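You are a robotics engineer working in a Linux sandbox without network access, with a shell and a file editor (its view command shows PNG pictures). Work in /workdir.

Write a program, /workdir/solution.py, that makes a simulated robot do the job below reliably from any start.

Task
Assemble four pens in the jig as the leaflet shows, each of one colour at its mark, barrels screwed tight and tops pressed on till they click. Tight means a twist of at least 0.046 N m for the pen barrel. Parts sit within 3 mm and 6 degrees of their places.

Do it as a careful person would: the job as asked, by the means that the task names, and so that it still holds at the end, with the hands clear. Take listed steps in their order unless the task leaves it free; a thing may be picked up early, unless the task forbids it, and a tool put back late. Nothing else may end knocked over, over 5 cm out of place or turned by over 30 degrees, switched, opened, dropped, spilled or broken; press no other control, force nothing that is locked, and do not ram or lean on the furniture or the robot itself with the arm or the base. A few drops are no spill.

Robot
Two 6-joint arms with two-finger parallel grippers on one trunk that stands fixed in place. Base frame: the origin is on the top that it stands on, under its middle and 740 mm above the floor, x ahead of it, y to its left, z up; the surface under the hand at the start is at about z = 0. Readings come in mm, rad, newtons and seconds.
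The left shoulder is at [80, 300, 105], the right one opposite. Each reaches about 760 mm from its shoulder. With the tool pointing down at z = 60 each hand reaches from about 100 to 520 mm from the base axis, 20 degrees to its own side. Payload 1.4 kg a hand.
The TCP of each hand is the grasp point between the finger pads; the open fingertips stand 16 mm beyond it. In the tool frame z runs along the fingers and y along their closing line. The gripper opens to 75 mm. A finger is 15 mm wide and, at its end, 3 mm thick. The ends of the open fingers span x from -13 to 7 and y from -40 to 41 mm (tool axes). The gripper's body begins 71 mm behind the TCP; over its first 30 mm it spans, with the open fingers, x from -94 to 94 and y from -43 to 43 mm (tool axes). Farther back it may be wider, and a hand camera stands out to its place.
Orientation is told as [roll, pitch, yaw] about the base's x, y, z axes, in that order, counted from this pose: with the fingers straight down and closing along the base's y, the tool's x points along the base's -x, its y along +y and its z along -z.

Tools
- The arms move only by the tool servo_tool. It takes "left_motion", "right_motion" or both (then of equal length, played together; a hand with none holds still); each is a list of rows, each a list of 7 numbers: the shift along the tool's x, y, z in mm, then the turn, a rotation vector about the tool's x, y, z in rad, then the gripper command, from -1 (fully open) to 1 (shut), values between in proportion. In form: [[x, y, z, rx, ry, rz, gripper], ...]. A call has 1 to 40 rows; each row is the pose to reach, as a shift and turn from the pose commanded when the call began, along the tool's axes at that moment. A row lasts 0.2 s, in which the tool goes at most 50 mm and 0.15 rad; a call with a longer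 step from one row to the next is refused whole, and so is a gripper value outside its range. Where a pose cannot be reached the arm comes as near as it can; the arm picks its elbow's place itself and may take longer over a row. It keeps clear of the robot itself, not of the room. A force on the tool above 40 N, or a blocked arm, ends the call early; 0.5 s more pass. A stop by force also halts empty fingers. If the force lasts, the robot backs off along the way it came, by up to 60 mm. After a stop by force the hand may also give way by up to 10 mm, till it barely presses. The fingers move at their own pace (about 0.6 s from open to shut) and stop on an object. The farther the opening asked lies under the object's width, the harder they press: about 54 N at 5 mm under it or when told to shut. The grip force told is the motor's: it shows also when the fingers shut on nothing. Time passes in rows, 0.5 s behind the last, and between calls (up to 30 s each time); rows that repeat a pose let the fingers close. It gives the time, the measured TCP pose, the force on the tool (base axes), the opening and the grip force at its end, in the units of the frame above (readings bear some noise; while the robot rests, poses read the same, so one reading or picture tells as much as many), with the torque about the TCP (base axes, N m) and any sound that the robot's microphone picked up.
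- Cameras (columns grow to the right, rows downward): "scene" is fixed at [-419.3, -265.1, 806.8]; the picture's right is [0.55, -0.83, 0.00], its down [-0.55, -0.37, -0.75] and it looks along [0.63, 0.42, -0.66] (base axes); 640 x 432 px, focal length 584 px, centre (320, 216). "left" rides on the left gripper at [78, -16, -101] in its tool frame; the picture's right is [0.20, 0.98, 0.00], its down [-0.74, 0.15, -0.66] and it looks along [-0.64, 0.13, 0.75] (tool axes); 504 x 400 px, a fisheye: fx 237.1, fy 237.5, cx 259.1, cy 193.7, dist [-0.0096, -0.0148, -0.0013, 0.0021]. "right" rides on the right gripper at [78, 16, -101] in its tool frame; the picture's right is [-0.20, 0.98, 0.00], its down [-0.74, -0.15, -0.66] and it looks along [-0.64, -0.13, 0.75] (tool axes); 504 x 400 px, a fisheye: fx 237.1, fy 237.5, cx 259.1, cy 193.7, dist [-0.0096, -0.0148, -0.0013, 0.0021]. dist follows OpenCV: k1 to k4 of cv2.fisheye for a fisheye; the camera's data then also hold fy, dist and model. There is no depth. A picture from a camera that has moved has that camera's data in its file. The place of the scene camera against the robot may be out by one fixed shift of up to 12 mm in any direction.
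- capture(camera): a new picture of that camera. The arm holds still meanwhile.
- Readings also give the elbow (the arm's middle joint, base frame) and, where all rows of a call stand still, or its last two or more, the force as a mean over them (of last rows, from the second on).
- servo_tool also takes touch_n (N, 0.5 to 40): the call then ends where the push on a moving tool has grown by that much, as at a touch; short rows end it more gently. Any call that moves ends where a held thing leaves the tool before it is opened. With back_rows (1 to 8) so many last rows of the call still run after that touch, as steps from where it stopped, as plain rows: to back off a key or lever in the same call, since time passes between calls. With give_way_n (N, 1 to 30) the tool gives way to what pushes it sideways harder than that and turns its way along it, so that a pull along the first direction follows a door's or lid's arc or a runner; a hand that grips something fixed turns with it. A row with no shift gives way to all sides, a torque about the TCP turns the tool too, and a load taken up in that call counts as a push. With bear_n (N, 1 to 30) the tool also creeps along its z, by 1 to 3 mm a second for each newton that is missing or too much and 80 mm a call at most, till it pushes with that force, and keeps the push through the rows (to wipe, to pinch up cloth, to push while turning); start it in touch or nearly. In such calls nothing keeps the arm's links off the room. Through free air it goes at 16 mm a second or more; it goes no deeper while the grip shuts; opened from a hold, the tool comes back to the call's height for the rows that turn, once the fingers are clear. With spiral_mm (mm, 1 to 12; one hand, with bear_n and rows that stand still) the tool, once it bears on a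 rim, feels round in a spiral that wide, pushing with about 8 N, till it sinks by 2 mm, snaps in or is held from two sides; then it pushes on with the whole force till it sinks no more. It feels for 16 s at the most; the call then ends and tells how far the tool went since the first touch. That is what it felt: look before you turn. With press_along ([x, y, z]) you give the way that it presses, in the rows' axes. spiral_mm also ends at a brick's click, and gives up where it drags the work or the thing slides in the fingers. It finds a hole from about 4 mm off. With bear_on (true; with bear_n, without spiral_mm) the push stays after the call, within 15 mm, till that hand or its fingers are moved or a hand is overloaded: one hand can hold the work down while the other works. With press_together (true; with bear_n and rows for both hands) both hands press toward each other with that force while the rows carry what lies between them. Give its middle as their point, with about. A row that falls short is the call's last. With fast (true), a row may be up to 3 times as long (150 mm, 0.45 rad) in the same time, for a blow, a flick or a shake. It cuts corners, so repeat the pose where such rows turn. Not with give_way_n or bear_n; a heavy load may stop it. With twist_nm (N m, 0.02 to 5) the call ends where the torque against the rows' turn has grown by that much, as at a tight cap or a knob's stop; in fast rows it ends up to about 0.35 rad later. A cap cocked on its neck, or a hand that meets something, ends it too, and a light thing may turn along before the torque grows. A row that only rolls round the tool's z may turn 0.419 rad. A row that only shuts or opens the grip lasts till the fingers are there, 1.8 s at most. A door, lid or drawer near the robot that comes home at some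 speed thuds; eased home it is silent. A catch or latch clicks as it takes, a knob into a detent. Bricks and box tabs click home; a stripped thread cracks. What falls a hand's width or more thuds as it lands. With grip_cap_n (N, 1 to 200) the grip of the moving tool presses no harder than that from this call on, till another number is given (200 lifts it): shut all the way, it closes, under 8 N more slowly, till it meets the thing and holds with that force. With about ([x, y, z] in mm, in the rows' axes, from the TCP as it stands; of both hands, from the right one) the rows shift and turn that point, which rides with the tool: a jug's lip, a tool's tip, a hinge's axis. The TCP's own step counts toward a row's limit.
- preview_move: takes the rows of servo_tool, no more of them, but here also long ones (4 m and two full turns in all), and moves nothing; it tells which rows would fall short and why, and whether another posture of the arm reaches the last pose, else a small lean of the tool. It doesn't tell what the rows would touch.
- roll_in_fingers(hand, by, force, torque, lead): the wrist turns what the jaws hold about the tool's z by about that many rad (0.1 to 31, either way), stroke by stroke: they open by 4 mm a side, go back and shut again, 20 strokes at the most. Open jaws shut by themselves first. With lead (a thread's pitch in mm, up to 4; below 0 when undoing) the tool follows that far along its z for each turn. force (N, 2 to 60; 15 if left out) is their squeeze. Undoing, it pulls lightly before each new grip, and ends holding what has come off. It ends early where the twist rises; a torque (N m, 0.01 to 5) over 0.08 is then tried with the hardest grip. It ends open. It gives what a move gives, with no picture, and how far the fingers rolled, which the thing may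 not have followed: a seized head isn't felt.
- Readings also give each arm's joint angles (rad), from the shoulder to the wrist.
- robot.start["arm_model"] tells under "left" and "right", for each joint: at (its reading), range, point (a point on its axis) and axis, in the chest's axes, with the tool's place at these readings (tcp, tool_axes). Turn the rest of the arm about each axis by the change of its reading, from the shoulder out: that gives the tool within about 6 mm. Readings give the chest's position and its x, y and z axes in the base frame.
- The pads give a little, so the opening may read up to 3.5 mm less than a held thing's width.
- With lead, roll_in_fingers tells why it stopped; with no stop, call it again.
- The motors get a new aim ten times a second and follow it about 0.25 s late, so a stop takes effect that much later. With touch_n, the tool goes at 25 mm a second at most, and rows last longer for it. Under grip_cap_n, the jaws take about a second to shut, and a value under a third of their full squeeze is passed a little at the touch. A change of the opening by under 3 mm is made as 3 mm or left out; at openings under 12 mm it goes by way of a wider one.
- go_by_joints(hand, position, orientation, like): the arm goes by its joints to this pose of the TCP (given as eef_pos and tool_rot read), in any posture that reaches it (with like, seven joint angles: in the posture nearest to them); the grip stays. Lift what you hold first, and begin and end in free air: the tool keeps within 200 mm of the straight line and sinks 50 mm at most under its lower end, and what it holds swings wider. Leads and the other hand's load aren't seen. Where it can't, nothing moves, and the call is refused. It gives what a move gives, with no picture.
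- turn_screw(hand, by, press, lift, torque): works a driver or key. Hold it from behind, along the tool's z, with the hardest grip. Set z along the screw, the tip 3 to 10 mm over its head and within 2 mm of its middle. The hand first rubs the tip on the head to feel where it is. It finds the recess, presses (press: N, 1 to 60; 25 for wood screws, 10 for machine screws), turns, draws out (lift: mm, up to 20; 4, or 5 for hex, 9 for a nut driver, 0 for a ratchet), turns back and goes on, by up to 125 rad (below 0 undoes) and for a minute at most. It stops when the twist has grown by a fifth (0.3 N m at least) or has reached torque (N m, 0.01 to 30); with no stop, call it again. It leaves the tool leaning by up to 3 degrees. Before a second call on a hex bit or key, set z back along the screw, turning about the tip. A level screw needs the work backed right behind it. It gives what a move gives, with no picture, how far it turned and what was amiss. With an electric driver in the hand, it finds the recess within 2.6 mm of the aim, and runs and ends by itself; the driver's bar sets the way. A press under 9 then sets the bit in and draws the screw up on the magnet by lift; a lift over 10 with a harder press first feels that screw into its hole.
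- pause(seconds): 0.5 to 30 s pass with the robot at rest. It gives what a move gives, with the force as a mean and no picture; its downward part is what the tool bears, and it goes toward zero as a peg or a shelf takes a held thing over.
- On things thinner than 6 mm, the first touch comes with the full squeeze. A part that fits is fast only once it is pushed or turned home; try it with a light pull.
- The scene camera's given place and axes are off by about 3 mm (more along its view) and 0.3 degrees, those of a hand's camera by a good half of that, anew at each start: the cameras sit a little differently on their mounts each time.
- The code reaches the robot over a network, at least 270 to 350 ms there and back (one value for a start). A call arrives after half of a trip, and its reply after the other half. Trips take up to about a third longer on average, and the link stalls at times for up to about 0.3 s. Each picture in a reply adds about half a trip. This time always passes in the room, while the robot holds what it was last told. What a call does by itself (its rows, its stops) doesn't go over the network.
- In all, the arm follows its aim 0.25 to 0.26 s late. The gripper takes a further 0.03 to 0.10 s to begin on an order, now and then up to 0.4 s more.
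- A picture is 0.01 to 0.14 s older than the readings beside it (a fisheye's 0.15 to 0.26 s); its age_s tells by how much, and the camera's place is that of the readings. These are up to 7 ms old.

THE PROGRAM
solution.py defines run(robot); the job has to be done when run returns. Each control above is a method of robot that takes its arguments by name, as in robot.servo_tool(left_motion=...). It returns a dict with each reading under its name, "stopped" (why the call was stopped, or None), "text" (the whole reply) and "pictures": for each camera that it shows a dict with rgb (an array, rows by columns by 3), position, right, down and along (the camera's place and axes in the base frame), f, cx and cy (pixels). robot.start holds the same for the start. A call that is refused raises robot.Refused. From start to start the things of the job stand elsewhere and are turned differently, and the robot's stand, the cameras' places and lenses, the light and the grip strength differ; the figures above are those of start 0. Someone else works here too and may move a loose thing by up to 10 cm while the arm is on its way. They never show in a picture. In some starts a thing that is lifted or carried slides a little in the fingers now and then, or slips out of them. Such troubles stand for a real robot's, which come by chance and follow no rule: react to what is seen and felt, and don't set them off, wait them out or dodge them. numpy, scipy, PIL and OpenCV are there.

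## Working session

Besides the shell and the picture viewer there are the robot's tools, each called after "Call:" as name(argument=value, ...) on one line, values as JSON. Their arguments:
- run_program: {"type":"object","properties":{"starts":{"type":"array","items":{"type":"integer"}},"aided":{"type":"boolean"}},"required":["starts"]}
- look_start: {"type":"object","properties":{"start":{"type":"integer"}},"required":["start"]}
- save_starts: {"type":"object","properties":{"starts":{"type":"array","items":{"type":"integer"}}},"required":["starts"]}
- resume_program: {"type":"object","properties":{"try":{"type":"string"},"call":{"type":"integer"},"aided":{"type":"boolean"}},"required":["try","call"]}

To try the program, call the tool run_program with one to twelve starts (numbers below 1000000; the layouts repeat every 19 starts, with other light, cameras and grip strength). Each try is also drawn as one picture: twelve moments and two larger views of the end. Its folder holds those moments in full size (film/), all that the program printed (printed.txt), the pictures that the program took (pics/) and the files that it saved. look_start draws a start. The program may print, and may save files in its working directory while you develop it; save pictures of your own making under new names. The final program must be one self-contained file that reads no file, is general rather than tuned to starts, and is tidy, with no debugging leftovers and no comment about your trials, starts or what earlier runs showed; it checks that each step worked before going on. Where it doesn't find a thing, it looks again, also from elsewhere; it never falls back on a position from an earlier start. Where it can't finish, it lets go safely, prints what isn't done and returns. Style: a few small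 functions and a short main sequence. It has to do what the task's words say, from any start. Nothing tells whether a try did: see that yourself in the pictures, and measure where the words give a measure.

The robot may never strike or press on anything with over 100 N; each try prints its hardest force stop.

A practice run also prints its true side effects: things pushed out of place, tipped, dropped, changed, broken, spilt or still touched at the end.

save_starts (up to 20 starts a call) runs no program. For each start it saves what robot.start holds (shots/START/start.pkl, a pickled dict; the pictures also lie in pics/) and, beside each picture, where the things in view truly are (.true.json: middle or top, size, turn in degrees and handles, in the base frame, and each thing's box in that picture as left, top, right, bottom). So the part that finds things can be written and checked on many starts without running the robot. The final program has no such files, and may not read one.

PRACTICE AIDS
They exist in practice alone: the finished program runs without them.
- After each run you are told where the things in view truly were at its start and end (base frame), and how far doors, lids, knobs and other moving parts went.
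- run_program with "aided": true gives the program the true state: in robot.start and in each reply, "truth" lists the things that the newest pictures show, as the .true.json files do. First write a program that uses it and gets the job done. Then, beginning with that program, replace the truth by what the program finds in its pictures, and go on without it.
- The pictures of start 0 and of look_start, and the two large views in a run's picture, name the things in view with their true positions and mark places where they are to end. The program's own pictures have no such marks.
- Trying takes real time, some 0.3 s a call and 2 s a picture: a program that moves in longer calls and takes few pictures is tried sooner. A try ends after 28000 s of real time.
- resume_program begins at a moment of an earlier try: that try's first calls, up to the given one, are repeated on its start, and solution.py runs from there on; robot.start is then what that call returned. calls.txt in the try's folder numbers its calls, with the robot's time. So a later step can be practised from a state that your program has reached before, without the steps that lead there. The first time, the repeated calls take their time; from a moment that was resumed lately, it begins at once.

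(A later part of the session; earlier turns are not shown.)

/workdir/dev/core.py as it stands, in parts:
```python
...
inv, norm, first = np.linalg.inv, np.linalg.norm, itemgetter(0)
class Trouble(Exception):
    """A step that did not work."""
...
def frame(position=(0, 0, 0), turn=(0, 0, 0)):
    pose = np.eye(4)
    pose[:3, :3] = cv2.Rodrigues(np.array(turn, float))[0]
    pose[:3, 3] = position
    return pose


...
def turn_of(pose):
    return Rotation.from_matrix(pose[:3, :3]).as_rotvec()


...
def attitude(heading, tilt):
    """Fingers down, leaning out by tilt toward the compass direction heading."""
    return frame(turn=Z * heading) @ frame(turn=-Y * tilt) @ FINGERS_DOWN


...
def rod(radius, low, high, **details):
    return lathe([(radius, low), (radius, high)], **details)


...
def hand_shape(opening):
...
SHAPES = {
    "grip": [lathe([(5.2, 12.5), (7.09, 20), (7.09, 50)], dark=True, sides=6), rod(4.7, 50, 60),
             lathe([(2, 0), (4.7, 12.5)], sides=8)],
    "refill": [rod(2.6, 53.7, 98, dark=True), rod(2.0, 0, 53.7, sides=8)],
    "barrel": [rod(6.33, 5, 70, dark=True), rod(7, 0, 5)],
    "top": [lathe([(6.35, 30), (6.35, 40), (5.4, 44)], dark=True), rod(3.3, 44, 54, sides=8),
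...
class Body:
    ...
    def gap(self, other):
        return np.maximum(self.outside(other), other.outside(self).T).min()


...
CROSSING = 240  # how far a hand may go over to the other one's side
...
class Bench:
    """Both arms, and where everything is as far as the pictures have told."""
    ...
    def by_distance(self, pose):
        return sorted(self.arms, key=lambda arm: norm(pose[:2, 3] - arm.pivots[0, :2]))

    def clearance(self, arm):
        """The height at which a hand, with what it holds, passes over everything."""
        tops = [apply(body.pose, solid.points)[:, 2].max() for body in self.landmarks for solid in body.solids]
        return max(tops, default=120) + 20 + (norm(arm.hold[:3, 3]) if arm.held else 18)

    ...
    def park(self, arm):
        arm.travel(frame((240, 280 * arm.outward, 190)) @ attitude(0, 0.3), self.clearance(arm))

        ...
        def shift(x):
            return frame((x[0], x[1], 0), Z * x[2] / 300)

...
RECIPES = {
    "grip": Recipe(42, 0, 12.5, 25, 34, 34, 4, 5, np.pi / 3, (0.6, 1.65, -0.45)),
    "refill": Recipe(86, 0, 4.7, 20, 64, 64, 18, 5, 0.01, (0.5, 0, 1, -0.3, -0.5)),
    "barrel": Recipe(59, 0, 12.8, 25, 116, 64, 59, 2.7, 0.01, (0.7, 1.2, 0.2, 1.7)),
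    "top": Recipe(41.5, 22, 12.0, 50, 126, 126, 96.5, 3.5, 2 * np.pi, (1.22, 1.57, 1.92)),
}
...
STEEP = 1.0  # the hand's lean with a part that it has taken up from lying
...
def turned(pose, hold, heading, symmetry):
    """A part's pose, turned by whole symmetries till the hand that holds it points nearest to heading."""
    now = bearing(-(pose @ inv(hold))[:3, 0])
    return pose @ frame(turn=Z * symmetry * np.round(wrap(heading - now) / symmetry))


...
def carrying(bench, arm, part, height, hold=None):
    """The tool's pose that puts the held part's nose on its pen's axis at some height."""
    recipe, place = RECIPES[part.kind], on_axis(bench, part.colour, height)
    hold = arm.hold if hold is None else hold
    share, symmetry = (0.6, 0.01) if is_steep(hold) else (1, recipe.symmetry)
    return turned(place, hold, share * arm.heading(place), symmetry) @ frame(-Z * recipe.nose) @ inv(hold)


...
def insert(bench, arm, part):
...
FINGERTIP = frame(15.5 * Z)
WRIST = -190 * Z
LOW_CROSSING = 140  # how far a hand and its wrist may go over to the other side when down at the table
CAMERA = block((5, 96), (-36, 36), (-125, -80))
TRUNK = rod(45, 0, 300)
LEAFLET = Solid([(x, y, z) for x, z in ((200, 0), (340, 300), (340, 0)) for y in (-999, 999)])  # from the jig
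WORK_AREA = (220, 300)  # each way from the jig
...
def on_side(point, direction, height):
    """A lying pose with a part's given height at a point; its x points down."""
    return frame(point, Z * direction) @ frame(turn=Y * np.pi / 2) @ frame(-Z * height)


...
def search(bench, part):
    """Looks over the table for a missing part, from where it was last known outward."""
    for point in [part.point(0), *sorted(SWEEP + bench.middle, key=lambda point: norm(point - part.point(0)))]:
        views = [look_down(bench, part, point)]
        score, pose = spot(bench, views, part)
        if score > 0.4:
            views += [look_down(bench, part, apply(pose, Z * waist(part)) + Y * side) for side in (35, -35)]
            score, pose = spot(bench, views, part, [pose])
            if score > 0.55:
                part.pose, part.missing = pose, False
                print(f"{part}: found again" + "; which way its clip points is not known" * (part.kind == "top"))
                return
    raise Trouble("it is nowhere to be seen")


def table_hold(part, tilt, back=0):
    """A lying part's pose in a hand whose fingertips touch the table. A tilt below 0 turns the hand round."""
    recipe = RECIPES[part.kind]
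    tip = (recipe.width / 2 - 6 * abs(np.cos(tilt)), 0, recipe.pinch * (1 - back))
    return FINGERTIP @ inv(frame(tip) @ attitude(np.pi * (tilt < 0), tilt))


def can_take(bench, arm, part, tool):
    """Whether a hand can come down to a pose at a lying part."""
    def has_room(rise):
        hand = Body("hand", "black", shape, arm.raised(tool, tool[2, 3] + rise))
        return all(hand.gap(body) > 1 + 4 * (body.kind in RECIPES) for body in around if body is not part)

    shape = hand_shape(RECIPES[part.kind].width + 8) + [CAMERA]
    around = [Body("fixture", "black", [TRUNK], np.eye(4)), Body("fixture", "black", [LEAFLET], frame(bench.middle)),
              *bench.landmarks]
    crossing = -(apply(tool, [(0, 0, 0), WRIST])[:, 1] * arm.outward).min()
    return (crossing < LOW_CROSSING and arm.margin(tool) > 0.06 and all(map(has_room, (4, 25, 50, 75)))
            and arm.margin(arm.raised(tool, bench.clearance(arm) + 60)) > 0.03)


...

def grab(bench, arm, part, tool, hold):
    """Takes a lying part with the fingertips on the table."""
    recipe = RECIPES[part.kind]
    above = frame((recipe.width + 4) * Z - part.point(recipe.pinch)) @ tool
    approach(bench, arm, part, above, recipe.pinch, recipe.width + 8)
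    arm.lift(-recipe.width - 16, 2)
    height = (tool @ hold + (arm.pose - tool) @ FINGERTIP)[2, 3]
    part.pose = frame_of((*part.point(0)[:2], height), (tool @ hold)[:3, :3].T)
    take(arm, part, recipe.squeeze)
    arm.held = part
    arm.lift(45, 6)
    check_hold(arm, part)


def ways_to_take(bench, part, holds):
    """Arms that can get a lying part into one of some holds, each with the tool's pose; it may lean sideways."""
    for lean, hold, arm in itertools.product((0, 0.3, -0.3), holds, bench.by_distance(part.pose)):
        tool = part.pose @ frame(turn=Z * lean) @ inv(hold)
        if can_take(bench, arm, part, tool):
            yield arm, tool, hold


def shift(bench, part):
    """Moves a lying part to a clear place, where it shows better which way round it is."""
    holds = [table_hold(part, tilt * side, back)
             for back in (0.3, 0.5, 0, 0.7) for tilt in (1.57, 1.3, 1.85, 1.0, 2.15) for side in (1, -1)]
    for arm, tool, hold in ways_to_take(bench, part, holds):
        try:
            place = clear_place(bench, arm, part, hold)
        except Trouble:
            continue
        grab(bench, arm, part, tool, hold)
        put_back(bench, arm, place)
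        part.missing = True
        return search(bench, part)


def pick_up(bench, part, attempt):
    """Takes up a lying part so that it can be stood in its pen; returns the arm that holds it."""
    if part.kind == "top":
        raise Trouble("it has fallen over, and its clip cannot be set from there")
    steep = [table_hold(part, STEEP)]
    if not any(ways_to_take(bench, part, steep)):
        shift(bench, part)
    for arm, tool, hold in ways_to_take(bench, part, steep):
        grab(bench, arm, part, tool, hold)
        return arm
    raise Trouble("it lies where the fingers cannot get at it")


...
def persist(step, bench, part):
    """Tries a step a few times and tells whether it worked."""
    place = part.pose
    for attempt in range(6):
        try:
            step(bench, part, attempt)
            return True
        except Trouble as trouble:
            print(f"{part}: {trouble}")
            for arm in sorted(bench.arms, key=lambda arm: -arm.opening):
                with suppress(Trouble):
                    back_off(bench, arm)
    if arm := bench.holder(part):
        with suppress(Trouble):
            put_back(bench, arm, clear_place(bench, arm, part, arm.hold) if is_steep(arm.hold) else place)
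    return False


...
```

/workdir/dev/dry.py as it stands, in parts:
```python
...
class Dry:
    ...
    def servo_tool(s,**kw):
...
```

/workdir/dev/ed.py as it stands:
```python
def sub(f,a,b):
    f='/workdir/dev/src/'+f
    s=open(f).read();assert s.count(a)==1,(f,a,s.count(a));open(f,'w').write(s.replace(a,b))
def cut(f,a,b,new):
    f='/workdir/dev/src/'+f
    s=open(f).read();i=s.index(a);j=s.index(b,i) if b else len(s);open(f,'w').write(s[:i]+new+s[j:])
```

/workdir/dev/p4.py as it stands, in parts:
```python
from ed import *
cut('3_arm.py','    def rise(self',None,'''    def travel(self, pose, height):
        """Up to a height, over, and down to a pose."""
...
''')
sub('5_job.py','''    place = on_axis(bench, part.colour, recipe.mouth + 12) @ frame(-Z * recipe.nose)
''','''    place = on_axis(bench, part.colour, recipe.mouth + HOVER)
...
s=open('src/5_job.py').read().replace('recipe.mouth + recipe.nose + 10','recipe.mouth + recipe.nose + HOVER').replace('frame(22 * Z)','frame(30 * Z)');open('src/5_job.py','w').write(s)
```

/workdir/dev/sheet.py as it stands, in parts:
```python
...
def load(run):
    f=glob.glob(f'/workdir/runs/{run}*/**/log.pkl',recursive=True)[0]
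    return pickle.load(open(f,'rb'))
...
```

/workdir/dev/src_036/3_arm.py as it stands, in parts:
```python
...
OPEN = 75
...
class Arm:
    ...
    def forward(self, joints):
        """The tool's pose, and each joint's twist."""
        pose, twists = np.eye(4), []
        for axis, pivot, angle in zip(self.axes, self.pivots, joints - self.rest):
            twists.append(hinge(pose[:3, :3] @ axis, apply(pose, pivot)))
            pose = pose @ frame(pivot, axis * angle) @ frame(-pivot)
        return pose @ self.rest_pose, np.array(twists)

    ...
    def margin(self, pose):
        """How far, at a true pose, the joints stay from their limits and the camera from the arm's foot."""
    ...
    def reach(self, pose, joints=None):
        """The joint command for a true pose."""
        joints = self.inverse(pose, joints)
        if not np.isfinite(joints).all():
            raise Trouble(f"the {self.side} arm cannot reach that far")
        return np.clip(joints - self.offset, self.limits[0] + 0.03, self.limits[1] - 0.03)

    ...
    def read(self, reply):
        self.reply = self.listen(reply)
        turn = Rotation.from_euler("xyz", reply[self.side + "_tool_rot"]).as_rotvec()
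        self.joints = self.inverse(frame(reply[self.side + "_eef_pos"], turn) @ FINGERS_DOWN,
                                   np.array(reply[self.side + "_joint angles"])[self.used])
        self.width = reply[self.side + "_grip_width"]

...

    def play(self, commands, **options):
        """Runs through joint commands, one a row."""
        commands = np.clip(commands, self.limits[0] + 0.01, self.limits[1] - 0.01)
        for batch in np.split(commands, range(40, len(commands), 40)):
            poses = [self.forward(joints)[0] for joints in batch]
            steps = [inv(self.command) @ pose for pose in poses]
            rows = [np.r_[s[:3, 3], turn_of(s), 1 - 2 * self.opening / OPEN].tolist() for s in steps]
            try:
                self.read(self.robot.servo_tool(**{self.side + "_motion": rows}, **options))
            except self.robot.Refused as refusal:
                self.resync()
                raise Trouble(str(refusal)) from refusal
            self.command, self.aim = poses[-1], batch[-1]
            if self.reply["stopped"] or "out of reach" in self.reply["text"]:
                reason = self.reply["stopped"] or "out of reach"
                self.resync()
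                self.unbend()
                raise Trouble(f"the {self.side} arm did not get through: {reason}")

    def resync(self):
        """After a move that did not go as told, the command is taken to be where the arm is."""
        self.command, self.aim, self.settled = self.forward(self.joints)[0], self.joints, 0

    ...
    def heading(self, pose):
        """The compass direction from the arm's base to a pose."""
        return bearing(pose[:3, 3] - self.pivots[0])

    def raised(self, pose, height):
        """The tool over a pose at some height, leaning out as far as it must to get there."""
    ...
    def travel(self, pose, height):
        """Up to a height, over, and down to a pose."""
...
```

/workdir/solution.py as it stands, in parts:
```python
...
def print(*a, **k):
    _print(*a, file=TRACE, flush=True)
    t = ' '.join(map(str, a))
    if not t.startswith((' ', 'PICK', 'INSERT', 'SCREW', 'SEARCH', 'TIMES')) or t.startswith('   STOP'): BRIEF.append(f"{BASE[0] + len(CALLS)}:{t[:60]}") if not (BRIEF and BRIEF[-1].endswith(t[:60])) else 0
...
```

```bash
cd /workdir/dev; cp solution_027.py /workdir/solution.py; cat > /tmp/oor.py <<'EOF'
import pickle,glob,sys,numpy as np
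np.set_printoptions(suppress=True,precision=2,linewidth=200)
for d in sorted(glob.glob('/workdir/runs/037_*')):
    C=pickle.load(open(d+'/log.pkl','rb'))['calls']
    last=None
    for k,(n,kw,r) in enumerate(C):
        t=r.get('text','')
        if 'out of reach' in t or r.get('stopped'):
            side='left' if 'left_motion' in kw else 'right'
            l=[x for x in t.split('\n') if 'out of reach' in x or 'stopped' in x]
            print(d[-11:],k,side,r[side+'_eef_pos'],r[side+'_joint angles'],'|',' '.join(l)[:260])
EOF
python3 /tmp/oor.py; for s in 9 13; do grep -n -A14 "PICK_UP" /workdir/runs/037_start$s/trace.txt | head -30 | cut -c1-220; done
```

```text
037_start11 245 right [153.6, -85.6, 31.1] [1.574, 0.278, 0.0, 2.084, 1.091, 1.963, -0.85] | right hand out of reach, approached as far as the arm can: row 6 (row 6: the arm would meet the robot's body; short by 6.0 mm and 0.0 rad)
037_start11 254 right [147.2, -95.3, 28.7] [1.59, 0.278, 0.0, 2.105, 1.105, 1.948, -0.815] | right hand out of reach, approached as far as the arm can: row 5 (row 5: the arm would meet the robot's body; short by 4.0 mm and 0.0 rad)
037_start11 263 right [147.7, -94.3, 23.3] [1.587, 0.284, 0.0, 2.115, 1.077, 1.946, -0.822] | right hand out of reach, approached as far as the arm can: row 6 (row 6: the arm would meet the robot's body; short by 6.0 mm and 0.0 rad)
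037_start11 272 right [148.7, -96.8, 22.0] [1.581, 0.291, 0.0, 2.117, 1.08, 1.946, -0.824] | right hand out of reach, approached as far as the arm can: row 6 (row 6: the arm would meet the robot's body; short by 4.0 mm and 0.0 rad)
037_start11 281 right [148.3, -94.6, 28.5] [1.583, 0.284, 0.0, 2.096, 1.108, 1.944, -0.822] | right hand out of reach, approached as far as the arm can: row 5 (row 5: the arm would meet the robot's body; short by 4.0 mm and 0.0 rad)
037_start13 46 left [201.9, 182.7, 64.1] [1.339, -0.763, 0.0, 2.716, 0.972, 2.037, -1.95] | left hand out of reach, approached as far as the arm can: row 6 (row 6: the arm would meet the robot's body; short by 5.0 mm and 0.0 rad)
037_start13 53 left [199.6, 187.8, 94.8] [1.321, -0.81, 0.0, 2.595, 1.138, 2.012, -1.991] | left hand out of reach, approached as far as the arm can: row 3 (row 3: the arm would meet the robot's body; short by 3.0 mm and 0.0 rad)
037_start13 60 left [199.4, 189.2, 96.8] [1.332, -0.808, 0.0, 2.59, 1.152, 2.023, -1.974] | left hand out of reach, approached as far as the arm can: row 3 (row 3: the arm would meet the robot's body; short by 4.0 mm and 0.0 rad)
037_start13 67 left [201.1, 185.8, 92.0] [1.325, -0.803, 0.0, 2.611, 1.112, 2.025, -1.99] | left hand out of reach, approached as far as the arm can: row 4 (row 4: the arm would meet the robot's body; short by 11.0 mm and 0.0 rad)
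037_start13 74 left [198.2, 189.3, 97.3] [1.335, -0.806, 0.0, 2.585, 1.159, 2.018, -1.963] | left hand out of reach, approached as far as the arm can: row 3 (row 3: the arm would meet the robot's body; short by 5.0 mm and 0.0 rad)
037_start13 295 left [223.9, 154.0, 139.0] [0.827, -1.047, 0.0, 2.609, 0.548, 1.735, 0.124] | left hand out of reach, approached as far as the arm can: row 35 (row 35: the arm would meet the robot's body; short by 6.0 mm and 0.035 rad)
/037_start3 95 right [169.0, 39.8, 72.1] [1.464, -0.136, 0.0, 2.416, 0.038, 2.154, 0.56] | right hand out of reach, approached as far as the arm can: row 2 (row 2: the arm would meet the robot's body; short by 4.0 mm and 0.0 rad)
/037_start3 113 right [169.5, 39.3, 71.2] [1.463, -0.138, 0.0, 2.423, 0.028, 2.155, 0.559] | right hand out of reach, approached as far as the arm can: row 2 (row 2: the arm would meet the robot's body; short by 4.0 mm and 0.0 rad)
/037_start3 131 right [169.7, 39.4, 71.5] [1.461, -0.14, 0.0, 2.423, 0.028, 2.149, 0.555] | right hand out of reach, approached as far as the arm can: row 2 (row 2: the arm would meet the robot's body; short by 4.0 mm and 0.0 rad)
/037_start3 149 right [169.5, 39.2, 71.3] [1.461, -0.141, 0.0, 2.428, 0.021, 2.149, 0.559] | right hand out of reach, approached as far as the arm can: row 2 (row 2: the arm would meet the robot's body; short by 4.0 mm and 0.0 rad)
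/037_start3 168 right [168.9, 39.4, 71.2] [1.459, -0.141, 0.0, 2.426, 0.023, 2.142, 0.553] | right hand out of reach, approached as far as the arm can: row 3 (row 3: the arm would meet the robot's body; short by 7.0 mm and 0.035 rad)
/037_start3 354 left [283.1, -25.2, 38.8] [0.627, 0.232, 0.0, 2.37, -0.04, 0.927, 1.939] | stopped in row 1 (left hand): the force on the tool passed its limit at 40 N (the readings are from after the stop); the commanded pose is now the measured one
/037_start3 448 left [184.6, -23.4, 56.4] [1.194, 0.218, 0.0, 1.845, 0.812, 1.665, 0.436] | stopped in row 7 (left hand): the held thing left the tool; the commanded pose is now the measured one
/037_start8 159 right [195.0, 80.0, 33.1] [1.515, 0.885, 0.0, 1.15, 1.351, 2.168, -0.588] | right hand out of reach, approached as far as the arm can: row 2 (row 2: the arm would meet the other arm; short by 4.0 mm and 0.035 rad)
/037_start8 163 left [286.1, 297.0, 129.9] [-0.033, -0.271, 0.0, 2.028, 1.126, 1.382, -0.503] | left hand out of reach, approached as far as the arm can: row 1 (row 1: the arm would meet the other arm; short by 5.0 mm and 0.017 rad)
/037_start8 169 right [192.1, 75.4, 30.1] [1.518, 0.888, 0.0, 1.162, 1.36, 2.161, -0.585] | right hand out of reach, approached as far as the arm can: row 6 (row 6: the arm would meet the other arm; short by 5.0 mm and 0.0 rad)
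/037_start8 174 left [287.2, 296.0, 138.2] [-0.028, -0.274, 0.0, 1.998, 1.147, 1.384, -0.496] | left hand out of reach, approached as far as the arm can: row 1 (row 1: the arm would meet the other arm; short by 13.0 mm and 0.052 rad)
/037_start8 180 right [196.6, 73.7, 29.8] [1.513, 0.892, 0.0, 1.168, 1.361, 2.175, -0.604] | right hand out of reach, approached as far as the arm can: row 5 (row 5: the arm would meet the other arm; short by 6.0 mm and 0.0 rad)
/037_start8 184 left [283.8, 294.2, 142.9] [-0.016, -0.295, 0.0, 1.995, 1.157, 1.396, -0.463] | left hand out of reach, approached as far as the arm can: row 1 (row 1: the arm would meet the other arm; short by 7.0 mm and 0.017 rad)
/037_start8 190 right [195.3, 73.9, 27.1] [1.517, 0.894, 0.0, 1.175, 1.351, 2.176, -0.597] | right hand out of reach, approached as far as the arm can: row 6 (row 6: the arm would meet the other arm; short by 7.0 mm and 0.0 rad)
/037_start8 194 left [281.8, 293.8, 145.4] [-0.01, -0.3, 0.0, 1.99, 1.168, 1.408, -0.438] | left hand out of reach, approached as far as the arm can: row 1 (row 1: the arm would meet the other arm; short by 11.0 mm and 0.035 rad)
/037_start8 200 right [194.1, 71.8, 24.8] [1.52, 0.887, 0.0, 1.197, 1.339, 2.173, -0.606] | right hand out of reach, approached as far as the arm can: row 7 (row 7: the arm would meet the other arm; short by 10.0 mm and 0.035 rad)
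/037_start8 204 left [281.7, 293.8, 147.5] [-0.01, -0.302, 0.0, 1.983, 1.175, 1.408, -0.438] | left hand out of reach, approached as far as the arm can: row 1 (row 1: the arm would meet the other arm; short by 12.0 mm and 0.052 rad)
/037_start9 45 left [154.3, 152.9, 79.4] [1.824, -0.902, 0.0, 2.747, 0.986, 2.155, -1.485] | left hand out of reach, approached as far as the arm can: row 1 (row 1: the arm would meet the robot's body; short by 12.0 mm and 0.017 rad)
/037_start9 52 left [147.4, 153.5, 80.6] [1.892, -0.876, 0.0, 2.73, 1.018, 2.168, -1.384] | left hand out of reach, approached as far as the arm can: row 6 (row 6: the arm would meet the robot's body; short by 6.0 mm and 0.0 rad)
/037_start9 59 left [149.3, 154.2, 104.4] [1.88, -0.866, 0.0, 2.634, 1.114, 2.169, -1.398] | left hand out of reach, approached as far as the arm can: row 4 (row 4: the arm would meet the robot's body; short by 6.0 mm and 0.0 rad)
/037_start9 66 left [149.5, 157.5, 118.2] [1.894, -0.876, 0.0, 2.581, 1.187, 2.176, -1.393] | left hand out of reach, approached as far as the arm can: row 3 (row 3: the arm would meet the robot's body; short by 11.0 mm and 0.0 rad)
/037_start9 73 left [150.4, 157.3, 115.2] [1.878, -0.869, 0.0, 2.588, 1.173, 2.168, -1.403] | left hand out of reach, approached as far as the arm can: row 3 (row 3: the arm would meet the robot's body; short by 6.0 mm and 0.0 rad)
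38:PICK_UP red grip call 41 robot None real 173
39-  GRAB left 57.0 [36.97  0.   35.66] [177.1 174.5   6.7] dir 174 tilt 88
40-  look 7 call 45 sup 31/663 miss [-26.94 -22.59  45.21] foot 6.2 lean [-0.99  0.1 ] off [-33. -38.  16.  77. -21.  43.] sock  TRUE ([185.0, 172.0, 7.0], -97.0, 90, [-1.0, 16.0])
41-   TEXT 46 ["left hand out of reach, approached as far as the arm can: row 1 (row 1: the arm would meet the robot's body; short by 12.0 mm and 0.017 rad)"]
42-red grip: the left arm did not get through: out of reach
43-  truth scene [('pen grip', [305.0, 205.0, 33.0], -90.0, 0), ('pen grip', [185.0, 172.0, 7.0], -97.0, 90), ('pen grip', [355.0, 205.0, 33.0], -70.0, 0), ('pen grip', [255.0, 205.0, 33.0], -60.0, 0)]
44-  truth left [('pen grip', [305.0, 205.0, 33.0], -90.0, 0), ('pen grip', [185.0, 172.0, 7.0], -97.0, 90), ('pen grip', [355.0, 205.0, 33.0], -70.0, 0), ('pen grip', [255.0, 205.0, 33.0], -60.0, 0)]
45-  truth right [('pen grip', [305.0, 205.0, 33.0], -90.0, 0), ('pen grip', [185.0, 172.0, 7.0], -97.0, 90), ('pen grip', [355.0, 205.0, 33.0], -70.0, 0), ('pen grip', [255.0, 205.0, 33.0], -60.0, 0)]
46:PICK_UP red grip call 51 robot 151.1 real 187
47-  GRAB left 57.0 [36.97  0.   35.66] [176.7 174.6   7.3] dir 174 tilt 88
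48-   TEXT 53 ["left hand out of reach, approached as far as the arm can: row 6 (row 6: the arm would meet the robot's body; short by 6.0 mm and 0.0 rad)"]
49-red grip: the left arm did not get through: out of reach
50-  truth scene [('pen grip', [305.0, 205.0, 33.0], -90.0, 0), ('pen grip', [185.0, 172.0, 7.0], -97.0, 90), ('pen grip', [355.0, 205.0, 33.0], -70.0, 0), ('pen grip', [255.0, 205.0, 33.0], -60.0, 0)]
51-  truth left [('pen grip', [305.0, 205.0, 33.0], -90.0, 0), ('pen grip', [185.0, 172.0, 7.0], -97.0, 90), ('pen grip', [355.0, 205.0, 33.0], -70.0, 0), ('pen grip', [255.0, 205.0, 33.0], -60.0, 0)]
52-  truth right [('pen grip', [305.0, 205.0, 33.0], -90.0, 0), ('pen grip', [185.0, 172.0, 7.0], -97.0, 90), ('pen grip', [355.0, 205.0, 33.0], -70.0, 0), ('pen grip', [255.0, 205.0, 33.0], -60.0, 0)]
53:PICK_UP red grip call 58 robot 174.5 real 198
54-  GRAB left 57.0 [36.97  0.   35.66] [176.7 174.6   7.3] dir 174 tilt 88
55-   TEXT 60 ["left hand out of reach, approached as far as the arm can: row 4 (row 4: the arm would meet the robot's body; short by 6.0 mm and 0.0 rad)"]
56-red grip: the left arm did not get through: out of reach
57-  truth scene [('pen grip', [305.0, 205.0, 33.0], -90.0, 0), ('pen grip', [185.0, 172.0, 7.0], -97.0, 90), ('pen grip', [355.0, 205.0, 33.0], -70.0, 0), ('pen grip', [255.0, 205.0, 33.0], -60.0, 0)]
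58-  truth left [('pen grip', [305.0, 205.0, 33.0], -90.0, 0), ('pen grip', [185.0, 172.0, 7.0], -97.0, 90), ('pen grip', [355.0, 205.0, 33.0], -70.0, 0), ('pen grip', [255.0, 205.0, 33.0], -60.0, 0)]
59-  truth right [('pen grip', [305.0, 205.0, 33.0], -90.0, 0), ('pen grip', [185.0, 172.0, 7.0], -97.0, 90), ('pen grip', [355.0, 205.0, 33.0], -70.0, 0), ('pen grip', [255.0, 205.0, 33.0], -60.0, 0)]
60:PICK_UP red grip call 65 robot 197.1 real 209
61-  GRAB left 57.0 [36.97  0.   35.66] [176.7 174.6   7.3] dir 174 tilt 88
62-   TEXT 67 ["left hand out of reach, approached as far as the arm can: row 3 (row 3: the arm would meet the robot's body; short by 11.0 mm and 0.0 rad)"]
63-red grip: the left arm did not get through: out of reach
64-  truth scene [('pen grip', [305.0, 205.0, 33.0], -90.0, 0), ('pen grip', [185.0, 172.0, 7.0], -97.0, 90), ('pen grip', [355.0, 205.0, 33.0], -70.0, 0), ('pen grip', [255.0, 205.0, 33.0], -60.0, 0)]
65-  truth left [('pen grip', [305.0, 205.0, 33.0], -90.0, 0), ('pen grip', [185.0, 172.0, 7.0], -97.0, 90), ('pen grip', [355.0, 205.0, 33.0], -70.0, 0), ('pen grip', [255.0, 205.0, 33.0], -60.0, 0)]
66-  truth right [('pen grip', [305.0, 205.0, 33.0], -90.0, 0), ('pen grip', [185.0, 172.0, 7.0], -97.0, 90), ('pen grip', [355.0, 205.0, 33.0], -70.0, 0), ('pen grip', [255.0, 205.0, 33.0], -60.0, 0)]
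67:PICK_UP red grip call 72 robot 219.6 real 220
41:PICK_UP red grip call 44 robot None real 176
42-  GRAB left 57.0 [36.97  0.   35.66] [224.6 192.    5.2] dir 174 tilt 88
43-   TEXT 47 ["left hand out of reach, approached as far as the arm can: row 6 (row 6: the arm would meet the robot's body; short by 5.0 mm and 0.0 rad)"]
44-red grip: the left arm did not get through: out of reach
45-  truth scene [('pen grip', [305.0, 255.0, 33.0], -90.0, 0), ('pen grip', [227.0, 192.0, 6.0], -175.0, 90), ('pen grip', [355.0, 255.0, 33.0], -70.0, 0), ('pen grip', [255.0, 255.0, 33.0], -60.0, 0)]
46-  truth left [('pen grip', [305.0, 255.0, 33.0], -90.0, 0), ('pen grip', [227.0, 192.0, 6.0], -175.0, 90), ('pen grip', [355.0, 255.0, 33.0], -70.0, 0), ('pen grip', [255.0, 255.0, 33.0], -60.0, 0)]
47-  truth right [('pen grip', [305.0, 255.0, 33.0], -90.0, 0), ('pen grip', [227.0, 192.0, 6.0], -175.0, 90), ('pen grip', [355.0, 255.0, 33.0], -70.0, 0), ('pen grip', [255.0, 255.0, 33.0], -60.0, 0)]
48:PICK_UP red grip call 52 robot 163.8 real 189
49-  GRAB left 57.0 [36.97  0.   35.66] [224.6 192.    5.2] dir 174 tilt 88
50-   TEXT 54 ["left hand out of reach, approached as far as the arm can: row 3 (row 3: the arm would meet the robot's body; short by 3.0 mm and 0.0 rad)"]
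51-red grip: the left arm did not get through: out of reach
52-  truth scene [('pen grip', [305.0, 255.0, 33.0], -90.0, 0), ('pen grip', [227.0, 192.0, 6.0], -175.0, 90), ('pen grip', [355.0, 255.0, 33.0], -70.0, 0), ('pen grip', [255.0, 255.0, 33.0], -60.0, 0)]
53-  truth left [('pen grip', [305.0, 255.0, 33.0], -90.0, 0), ('pen grip', [227.0, 192.0, 6.0], -175.0, 90), ('pen grip', [355.0, 255.0, 33.0], -70.0, 0), ('pen grip', [255.0, 255.0, 33.0], -60.0, 0)]
54-  truth right [('pen grip', [305.0, 255.0, 33.0], -90.0, 0), ('pen grip', [227.0, 192.0, 6.0], -175.0, 90), ('pen grip', [355.0, 255.0, 33.0], -70.0, 0), ('pen grip', [255.0, 255.0, 33.0], -60.0, 0)]
55:PICK_UP red grip call 59 robot 186.6 real 199
56-  GRAB left 57.0 [36.97  0.   35.66] [224.6 192.    5.2] dir 174 tilt 88
57-   TEXT 61 ["left hand out of reach, approached as far as the arm can: row 3 (row 3: the arm would meet the robot's body; short by 4.0 mm and 0.0 rad)"]
58-red grip: the left arm did not get through: out of reach
59-  truth scene [('pen grip', [305.0, 255.0, 33.0], -90.0, 0), ('pen grip', [227.0, 192.0, 6.0], -175.0, 90), ('pen grip', [355.0, 255.0, 33.0], -70.0, 0), ('pen grip', [255.0, 255.0, 33.0], -60.0, 0)]
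60-  truth left [('pen grip', [305.0, 255.0, 33.0], -90.0, 0), ('pen grip', [227.0, 192.0, 6.0], -175.0, 90), ('pen grip', [355.0, 255.0, 33.0], -70.0, 0), ('pen grip', [255.0, 255.0, 33.0], -60.0, 0)]
61-  truth right [('pen grip', [305.0, 255.0, 33.0], -90.0, 0), ('pen grip', [227.0, 192.0, 6.0], -175.0, 90), ('pen grip', [355.0, 255.0, 33.0], -70.0, 0), ('pen grip', [255.0, 255.0, 33.0], -60.0, 0)]
62:PICK_UP red grip call 66 robot 209.0 real 210
63-  GRAB left 57.0 [36.97  0.   35.66] [224.6 192.    5.2] dir 174 tilt 88
64-   TEXT 68 ["left hand out of reach, approached as far as the arm can: row 4 (row 4: the arm would meet the robot's body; short by 11.0 mm and 0.0 rad)"]
65-red grip: the left arm did not get through: out of reach
66-  truth scene [('pen grip', [305.0, 255.0, 33.0], -90.0, 0), ('pen grip', [227.0, 192.0, 6.0], -175.0, 90), ('pen grip', [355.0, 255.0, 33.0], -70.0, 0), ('pen grip', [255.0, 255.0, 33.0], -60.0, 0)]
67-  truth left [('pen grip', [305.0, 255.0, 33.0], -90.0, 0), ('pen grip', [227.0, 192.0, 6.0], -175.0, 90), ('pen grip', [355.0, 255.0, 33.0], -70.0, 0), ('pen grip', [255.0, 255.0, 33.0], -60.0, 0)]
68-  truth right [('pen grip', [305.0, 255.0, 33.0], -90.0, 0), ('pen grip', [227.0, 192.0, 6.0], -175.0, 90), ('pen grip', [355.0, 255.0, 33.0], -70.0, 0), ('pen grip', [255.0, 255.0, 33.0], -60.0, 0)]
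69:PICK_UP red grip call 73 robot 231.9 real 221
70-  GRAB left 57.0 [36.97  0.   35.66] [224.6 192.    5.2] dir 174 tilt 88
```

```bash
cd /workdir/dev; cat > /tmp/fix.py <<'EOF'
import sys; sys.path.insert(0,'/workdir/dev')
from ed import *
sub('3_arm.py','''    def play(self, commands, **options):
        """Runs through joint commands, one a row."""
        commands = np.clip(commands, self.limits[0] + 0.01, self.limits[1] - 0.01)
        for batch in np.split(commands, range(40, len(commands), 40)):
            poses = [self.forward(joints)[0] for joints in batch]
            steps = [inv(self.command) @ pose for pose in poses]
            rows = [np.r_[s[:3, 3], turn_of(s), 1 - 2 * self.opening / OPEN].tolist() for s in steps]
            try:
                self.read(self.robot.servo_tool(**{self.side + "_motion": rows}, **options))
            except self.robot.Refused as refusal:
                self.resync()
                raise Trouble(str(refusal)) from refusal
            self.command, self.aim = poses[-1], batch[-1]
''','''    def rows(self, commands):
        """Joint commands as the robot takes them."""
        steps = [inv(self.command) @ self.forward(joints)[0] for joints in commands]
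        return {self.side + "_motion": [np.r_[s[:3, 3], turn_of(s), 1 - 2 * self.opening / OPEN].tolist() for s in steps]}

    def allows(self, pose, height):
        """Whether the robot would let the tool come down from a height to a true pose without meeting itself."""
        with suppress(Trouble, self.robot.Refused):
            above = self.reach(self.raised(pose, height))
            commands = np.r_[np.linspace(self.aim, above, 8), np.linspace(above, self.reach(pose), 6)]
            self.said = self.robot.preview_move(**self.rows(commands))["text"]
            return "would meet" not in self.said
        return False

    def play(self, commands, **options):
        """Runs through joint commands, one a row."""
        commands = np.clip(commands, self.limits[0] + 0.01, self.limits[1] - 0.01)
        for batch in np.split(commands, range(40, len(commands), 40)):
            try:
                self.read(self.robot.servo_tool(**self.rows(batch), **options))
            except self.robot.Refused as refusal:
                self.resync()
                raise Trouble(str(refusal)) from refusal
            self.command, self.aim = self.forward(batch[-1])[0], batch[-1]
''')
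EOF
python3 /tmp/fix.py
cat > exp_prev.py <<'EOF'
def experiment(robot):
    bench = Bench(robot)
    for arm in bench.arms:
        arm.travel(frame((240, 280 * arm.outward, 190)) @ attitude(0, 0.3), 150)
    t = time.time(); shown = 0
    for kind in ('grip',):
      part = Body(kind, 'red', SHAPES[kind], np.eye(4)); hold = table_hold(part, STEEP); rc = RECIPES[kind]
      for x in (180, 230, 280):
        for y in (-114, -64, -8, 48, 104, 154, 204):
            line = f'  {x} {y:4d} '
            for arm in bench.arms:
                for share in (0, 0.3, 0.6, 0.8, 1, 1.2):
                    place = frame((x, y, rc.seat))
                    pose = turned(place, hold, share * arm.heading(place), 0.01) @ inv(hold)
                    arm.said = ''
                    if arm.margin(pose) < 0.0: line += '_'; continue
                    ok = arm.allows(pose, 180)
                    line += '#' if ok and 'short' not in arm.said else 's' if ok else 'o' if 'other arm' in arm.said else 'b' if 'body' in arm.said else '?'
                    if shown < 3 and (not ok or shown == 0): print('  SAID', arm.said[:900]); shown += 1
                line += ' '
            print(line, round(time.time() - t))
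_run = experiment
EOF
python3 build.py hook.py exp_prev.py
```

```text
(no output)
```

Call:
run_program(starts=[3], aided=true)

```text
start 3: the program ran to its end; ended at 116 s after 240 calls; force stops 0; side effects: none; picture: runs/038_start3/film.png
truly, at the start (base frame, mm): pen grip middle [255.0, 205.0, 33.0], turned -90.0 degrees; ink refill middle [204.0, 264.0, 52.0], turned -90.0 degrees; ink refill middle [304.0, 264.0, 52.0], turned -90.0 degrees; pen grip middle [305.0, 205.0, 33.0], turned -70.0 degrees; ink refill middle [254.0, 264.0, 52.0], turned -90.0 degrees; pen barrel middle [305.0, -160.0, 38.0], turned -90.0 degrees; pen top middle [155.0, -232.0, 42.0], turned -90.0 degrees; pen barrel middle [205.0, -160.0, 38.0], turned -90.0 degrees; pen top middle [255.0, -232.0, 42.0], turned -90.0 degrees; pen barrel middle [255.0, -160.0, 38.0], turned -90.0 degrees; pen top middle [205.0, -232.0, 42.0], turned -90.0 degrees; pen barrel middle [155.0, -160.0, 38.0], turned -90.0 degrees; pen top middle [305.0, -232.0, 42.0], turned -90.0 degrees; large thumb nut middle [230.0, 430.0, 16.0], turned 90.0 degrees; leaflet middle [491.0, -51.0, 133.0], turned -87.0 degrees; large thumb nut middle [170.0, 430.0, 16.0], turned 90.0 degrees
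truly, at the end (base frame, mm): pen grip middle [255.0, 205.0, 33.0], turned -90.0 degrees; ink refill middle [204.0, 264.0, 52.0], turned -90.0 degrees; ink refill middle [304.0, 264.0, 52.0], turned -90.0 degrees; pen grip middle [305.0, 205.0, 33.0], turned -70.0 degrees; ink refill middle [154.0, 264.0, 52.0], turned -90.0 degrees; pen grip middle [205.0, 205.0, 33.0], turned -60.0 degrees; ink refill middle [254.0, 264.0, 52.0], turned -90.0 degrees; pen barrel middle [305.0, -160.0, 38.0], turned -90.0 degrees; pen top middle [155.0, -232.0, 42.0], turned -90.0 degrees; pen barrel middle [205.0, -160.0, 38.0], turned -90.0 degrees; pen top middle [255.0, -232.0, 42.0], turned -90.0 degrees; pen barrel middle [255.0, -160.0, 38.0], turned -90.0 degrees; pen top middle [205.0, -232.0, 42.0], turned -90.0 degrees; pen barrel middle [155.0, -160.0, 38.0], turned -90.0 degrees; pen top middle [305.0, -232.0, 42.0], turned -90.0 degrees; large thumb nut middle [230.0, 430.0, 16.0], turned 90.0 degrees
 | real 69
```

```bash
cd /workdir/dev; cp solution_027.py /workdir/solution.py; grep -v "TEXT" /workdir/runs/038_start3/trace.txt | cut -c1-900 | head -60
```

```text
  SAID every row is in reach
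  SAID left hand would fall short: row 14 (row 14: the arm would meet the robot's body; short by 4.0 mm and 0.0 rad; no clear posture reaches the last pose from here; it does with the tool turned by [-0.105, 0.105, -0.227] rad about the base axes)
  SAID right hand would fall short: row 13, 14 (row 13: the arm would meet the robot's body; short by 4.0 mm and 0.0 rad; no clear posture reaches the last pose from here; it does with the tool turned by [-0.122, -0.087, -0.227] rad about the base axes)
  180 -114 ##b### ##bb__  3
  180  -64 #bb### b###b#  6
  180   -8 bb#### bb####  9
  180   48 b##### #bb###  13
  180  104 ##bbbb ##b###  16
  180  154 ##b___ ######  19
  180  204 b_____ _#####  21
  230 -114 ###### ###b##  24
  230  -64 ###### ######  27
  230   -8 ###### ######  30
  230   48 ###### ######  33
  230  104 ###### ######  36
  230  154 ##bbb_ o#####  39
  230  204 bb____ oo####  42
  280 -114 ###### ######  45
  280  -64 ###### ######  48
  280   -8 ###### ######  51
  280   48 ###### ######  54
  280  104 ###### ######  58
  280  154 ###### ######  61
  280  204 ###### o#####  64
TIMES {'servo_tool': [4, 4.688231706619263, 43], 'preview_move': [236, 56.905386209487915, 3304]} total 68.84896540641785 cpu 6.967393896
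```

```bash
cd /workdir/dev; cat > /tmp/fix.py <<'EOF'
import sys; sys.path.insert(0,'/workdir/dev')
from ed import *
sub('3_arm.py','''            self.said = self.robot.preview_move(**self.rows(commands))["text"]
            return "would meet" not in self.said
''','''            return "fall short" not in self.robot.preview_move(**self.rows(commands))["text"]
''')
sub('3_arm.py','''        return {self.side + "_motion": [np.r_[s[:3, 3], turn_of(s), 1 - 2 * self.opening / OPEN].tolist() for s in steps]}
''','''        fingers = 1 - 2 * self.opening / OPEN
        return {self.side + "_motion": [np.r_[step[:3, 3], turn_of(step), fingers].tolist() for step in steps]}
''')
sub('5_job.py','''WRIST = -190 * Z
LOW_CROSSING = 140  # how far a hand and its wrist may go over to the other side when down at the table
''','')
sub('5_job.py','''TRUNK = rod(45, 0, 300)
''','')
cut('5_job.py','''    shape = hand_shape(RECIPES[part.kind].width + 8) + [CAMERA]''','''def grab(bench''','''    shape, height = hand_shape(RECIPES[part.kind].width + 8) + [CAMERA], bench.clearance(arm)
    around = [Body("fixture", "black", [LEAFLET], frame(bench.middle)), *bench.landmarks]
    return (tool[1, 3] * arm.outward > -CROSSING and arm.margin(tool) > 0.06 and all(map(has_room, (4, 25, 50, 75)))
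            and arm.margin(arm.raised(tool, height + 60)) > 0.03 and arm.allows(tool @ frame(-6 * Z), height))


def takers(bench, part):
    """The arms that could stand a part in its pen, holding it steeply."""
    recipe, hold = RECIPES[part.kind], table_hold(part, STEEP)
    return [arm for arm in bench.by_distance(part.pose)
            if arm.allows(carrying(bench, arm, part, recipe.seat - 9, hold), bench.clearance(arm) + recipe.pinch)]


def clear_place(bench, arm, part, hold, arms):
    """Where a hand can lay a part down behind the jig so that one of some arms can take it steeply."""
    recipe = RECIPES[part.kind]
    for depth, angle, side, taker in itertools.product((110, 85, 135), (1.05, 1.25), (0, 50, -50), arms):
        place = on_side(bench.middle + (depth, side, recipe.width / 2), angle * taker.outward, recipe.pinch)
        laid = Body(part.kind, part.colour, part.solids, place)
        if (all(laid.gap(body) > 10 for body in bench.landmarks if body is not part)
                and can_take(bench, arm, part, place @ inv(hold))
                and can_take(bench, taker, part, place @ inv(table_hold(part, STEEP)))):
            return place
    raise Trouble("there is no room to lay it down")


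''')
sub('5_job.py','''def ways_to_take(bench, part, holds):
    """Arms that can get a lying part into one of some holds, each with the tool's pose; it may lean sideways."""
    for lean, hold, arm in itertools.product((0, 0.3, -0.3), holds, bench.by_distance(part.pose)):
''','''def ways_to_take(bench, part, holds, arms):
    """Arms that can get a lying part into one of some holds, each with the tool's pose; it may lean sideways."""
    for lean, hold, arm in itertools.product((0, 0.3, -0.3), holds, arms):
''')
sub('5_job.py','def shift(bench, part):','def shift(bench, part, arms):')
sub('5_job.py','''    for arm, tool, hold in ways_to_take(bench, part, holds):
        try:
            place = clear_place(bench, arm, part, hold)
''','''    for arm, tool, hold in ways_to_take(bench, part, holds, bench.by_distance(part.pose)):
        try:
            place = clear_place(bench, arm, part, hold, arms)
''')
sub('5_job.py','''    steep = [table_hold(part, STEEP)]
    if not any(ways_to_take(bench, part, steep)):
        shift(bench, part)
    for arm, tool, hold in ways_to_take(bench, part, steep):
''','''    steep, arms = [table_hold(part, STEEP)], takers(bench, part)
    if not any(ways_to_take(bench, part, steep, arms)):
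        shift(bench, part, arms)
    for arm, tool, hold in ways_to_take(bench, part, steep, arms):
''')
sub('5_job.py','''                print(f"{part}: found again" + "; which way its clip points is not known" * (part.kind == "top"))
                return
''','''                print(f"{part}: found again" + "; which way its clip points is not known" * (part.kind == "top"))
                for arm in bench.arms:
                    bench.park(arm)
                return
''')
sub('5_job.py','''clear_place(bench, arm, part, arm.hold) if is_steep''','''clear_place(bench, arm, part, arm.hold, [arm]) if is_steep''')
EOF
python3 /tmp/fix.py; python3 build.py hook.py exp_fall.py; awk 'length>120' src/*.py; python3 -m pyflakes core.py 2>&1 | head
```

```text
python3.13: No module named pyflakes
```

```bash
cd /workdir/dev; python3 - <<'EOF'
from ed import *
sub('5_job.py','arm.allows(tool @ frame(-6 * Z), height)','arm.allows(tool, height)')
EOF
python3 build.py hook.py exp_fall.py
```

```text
(no output)
```

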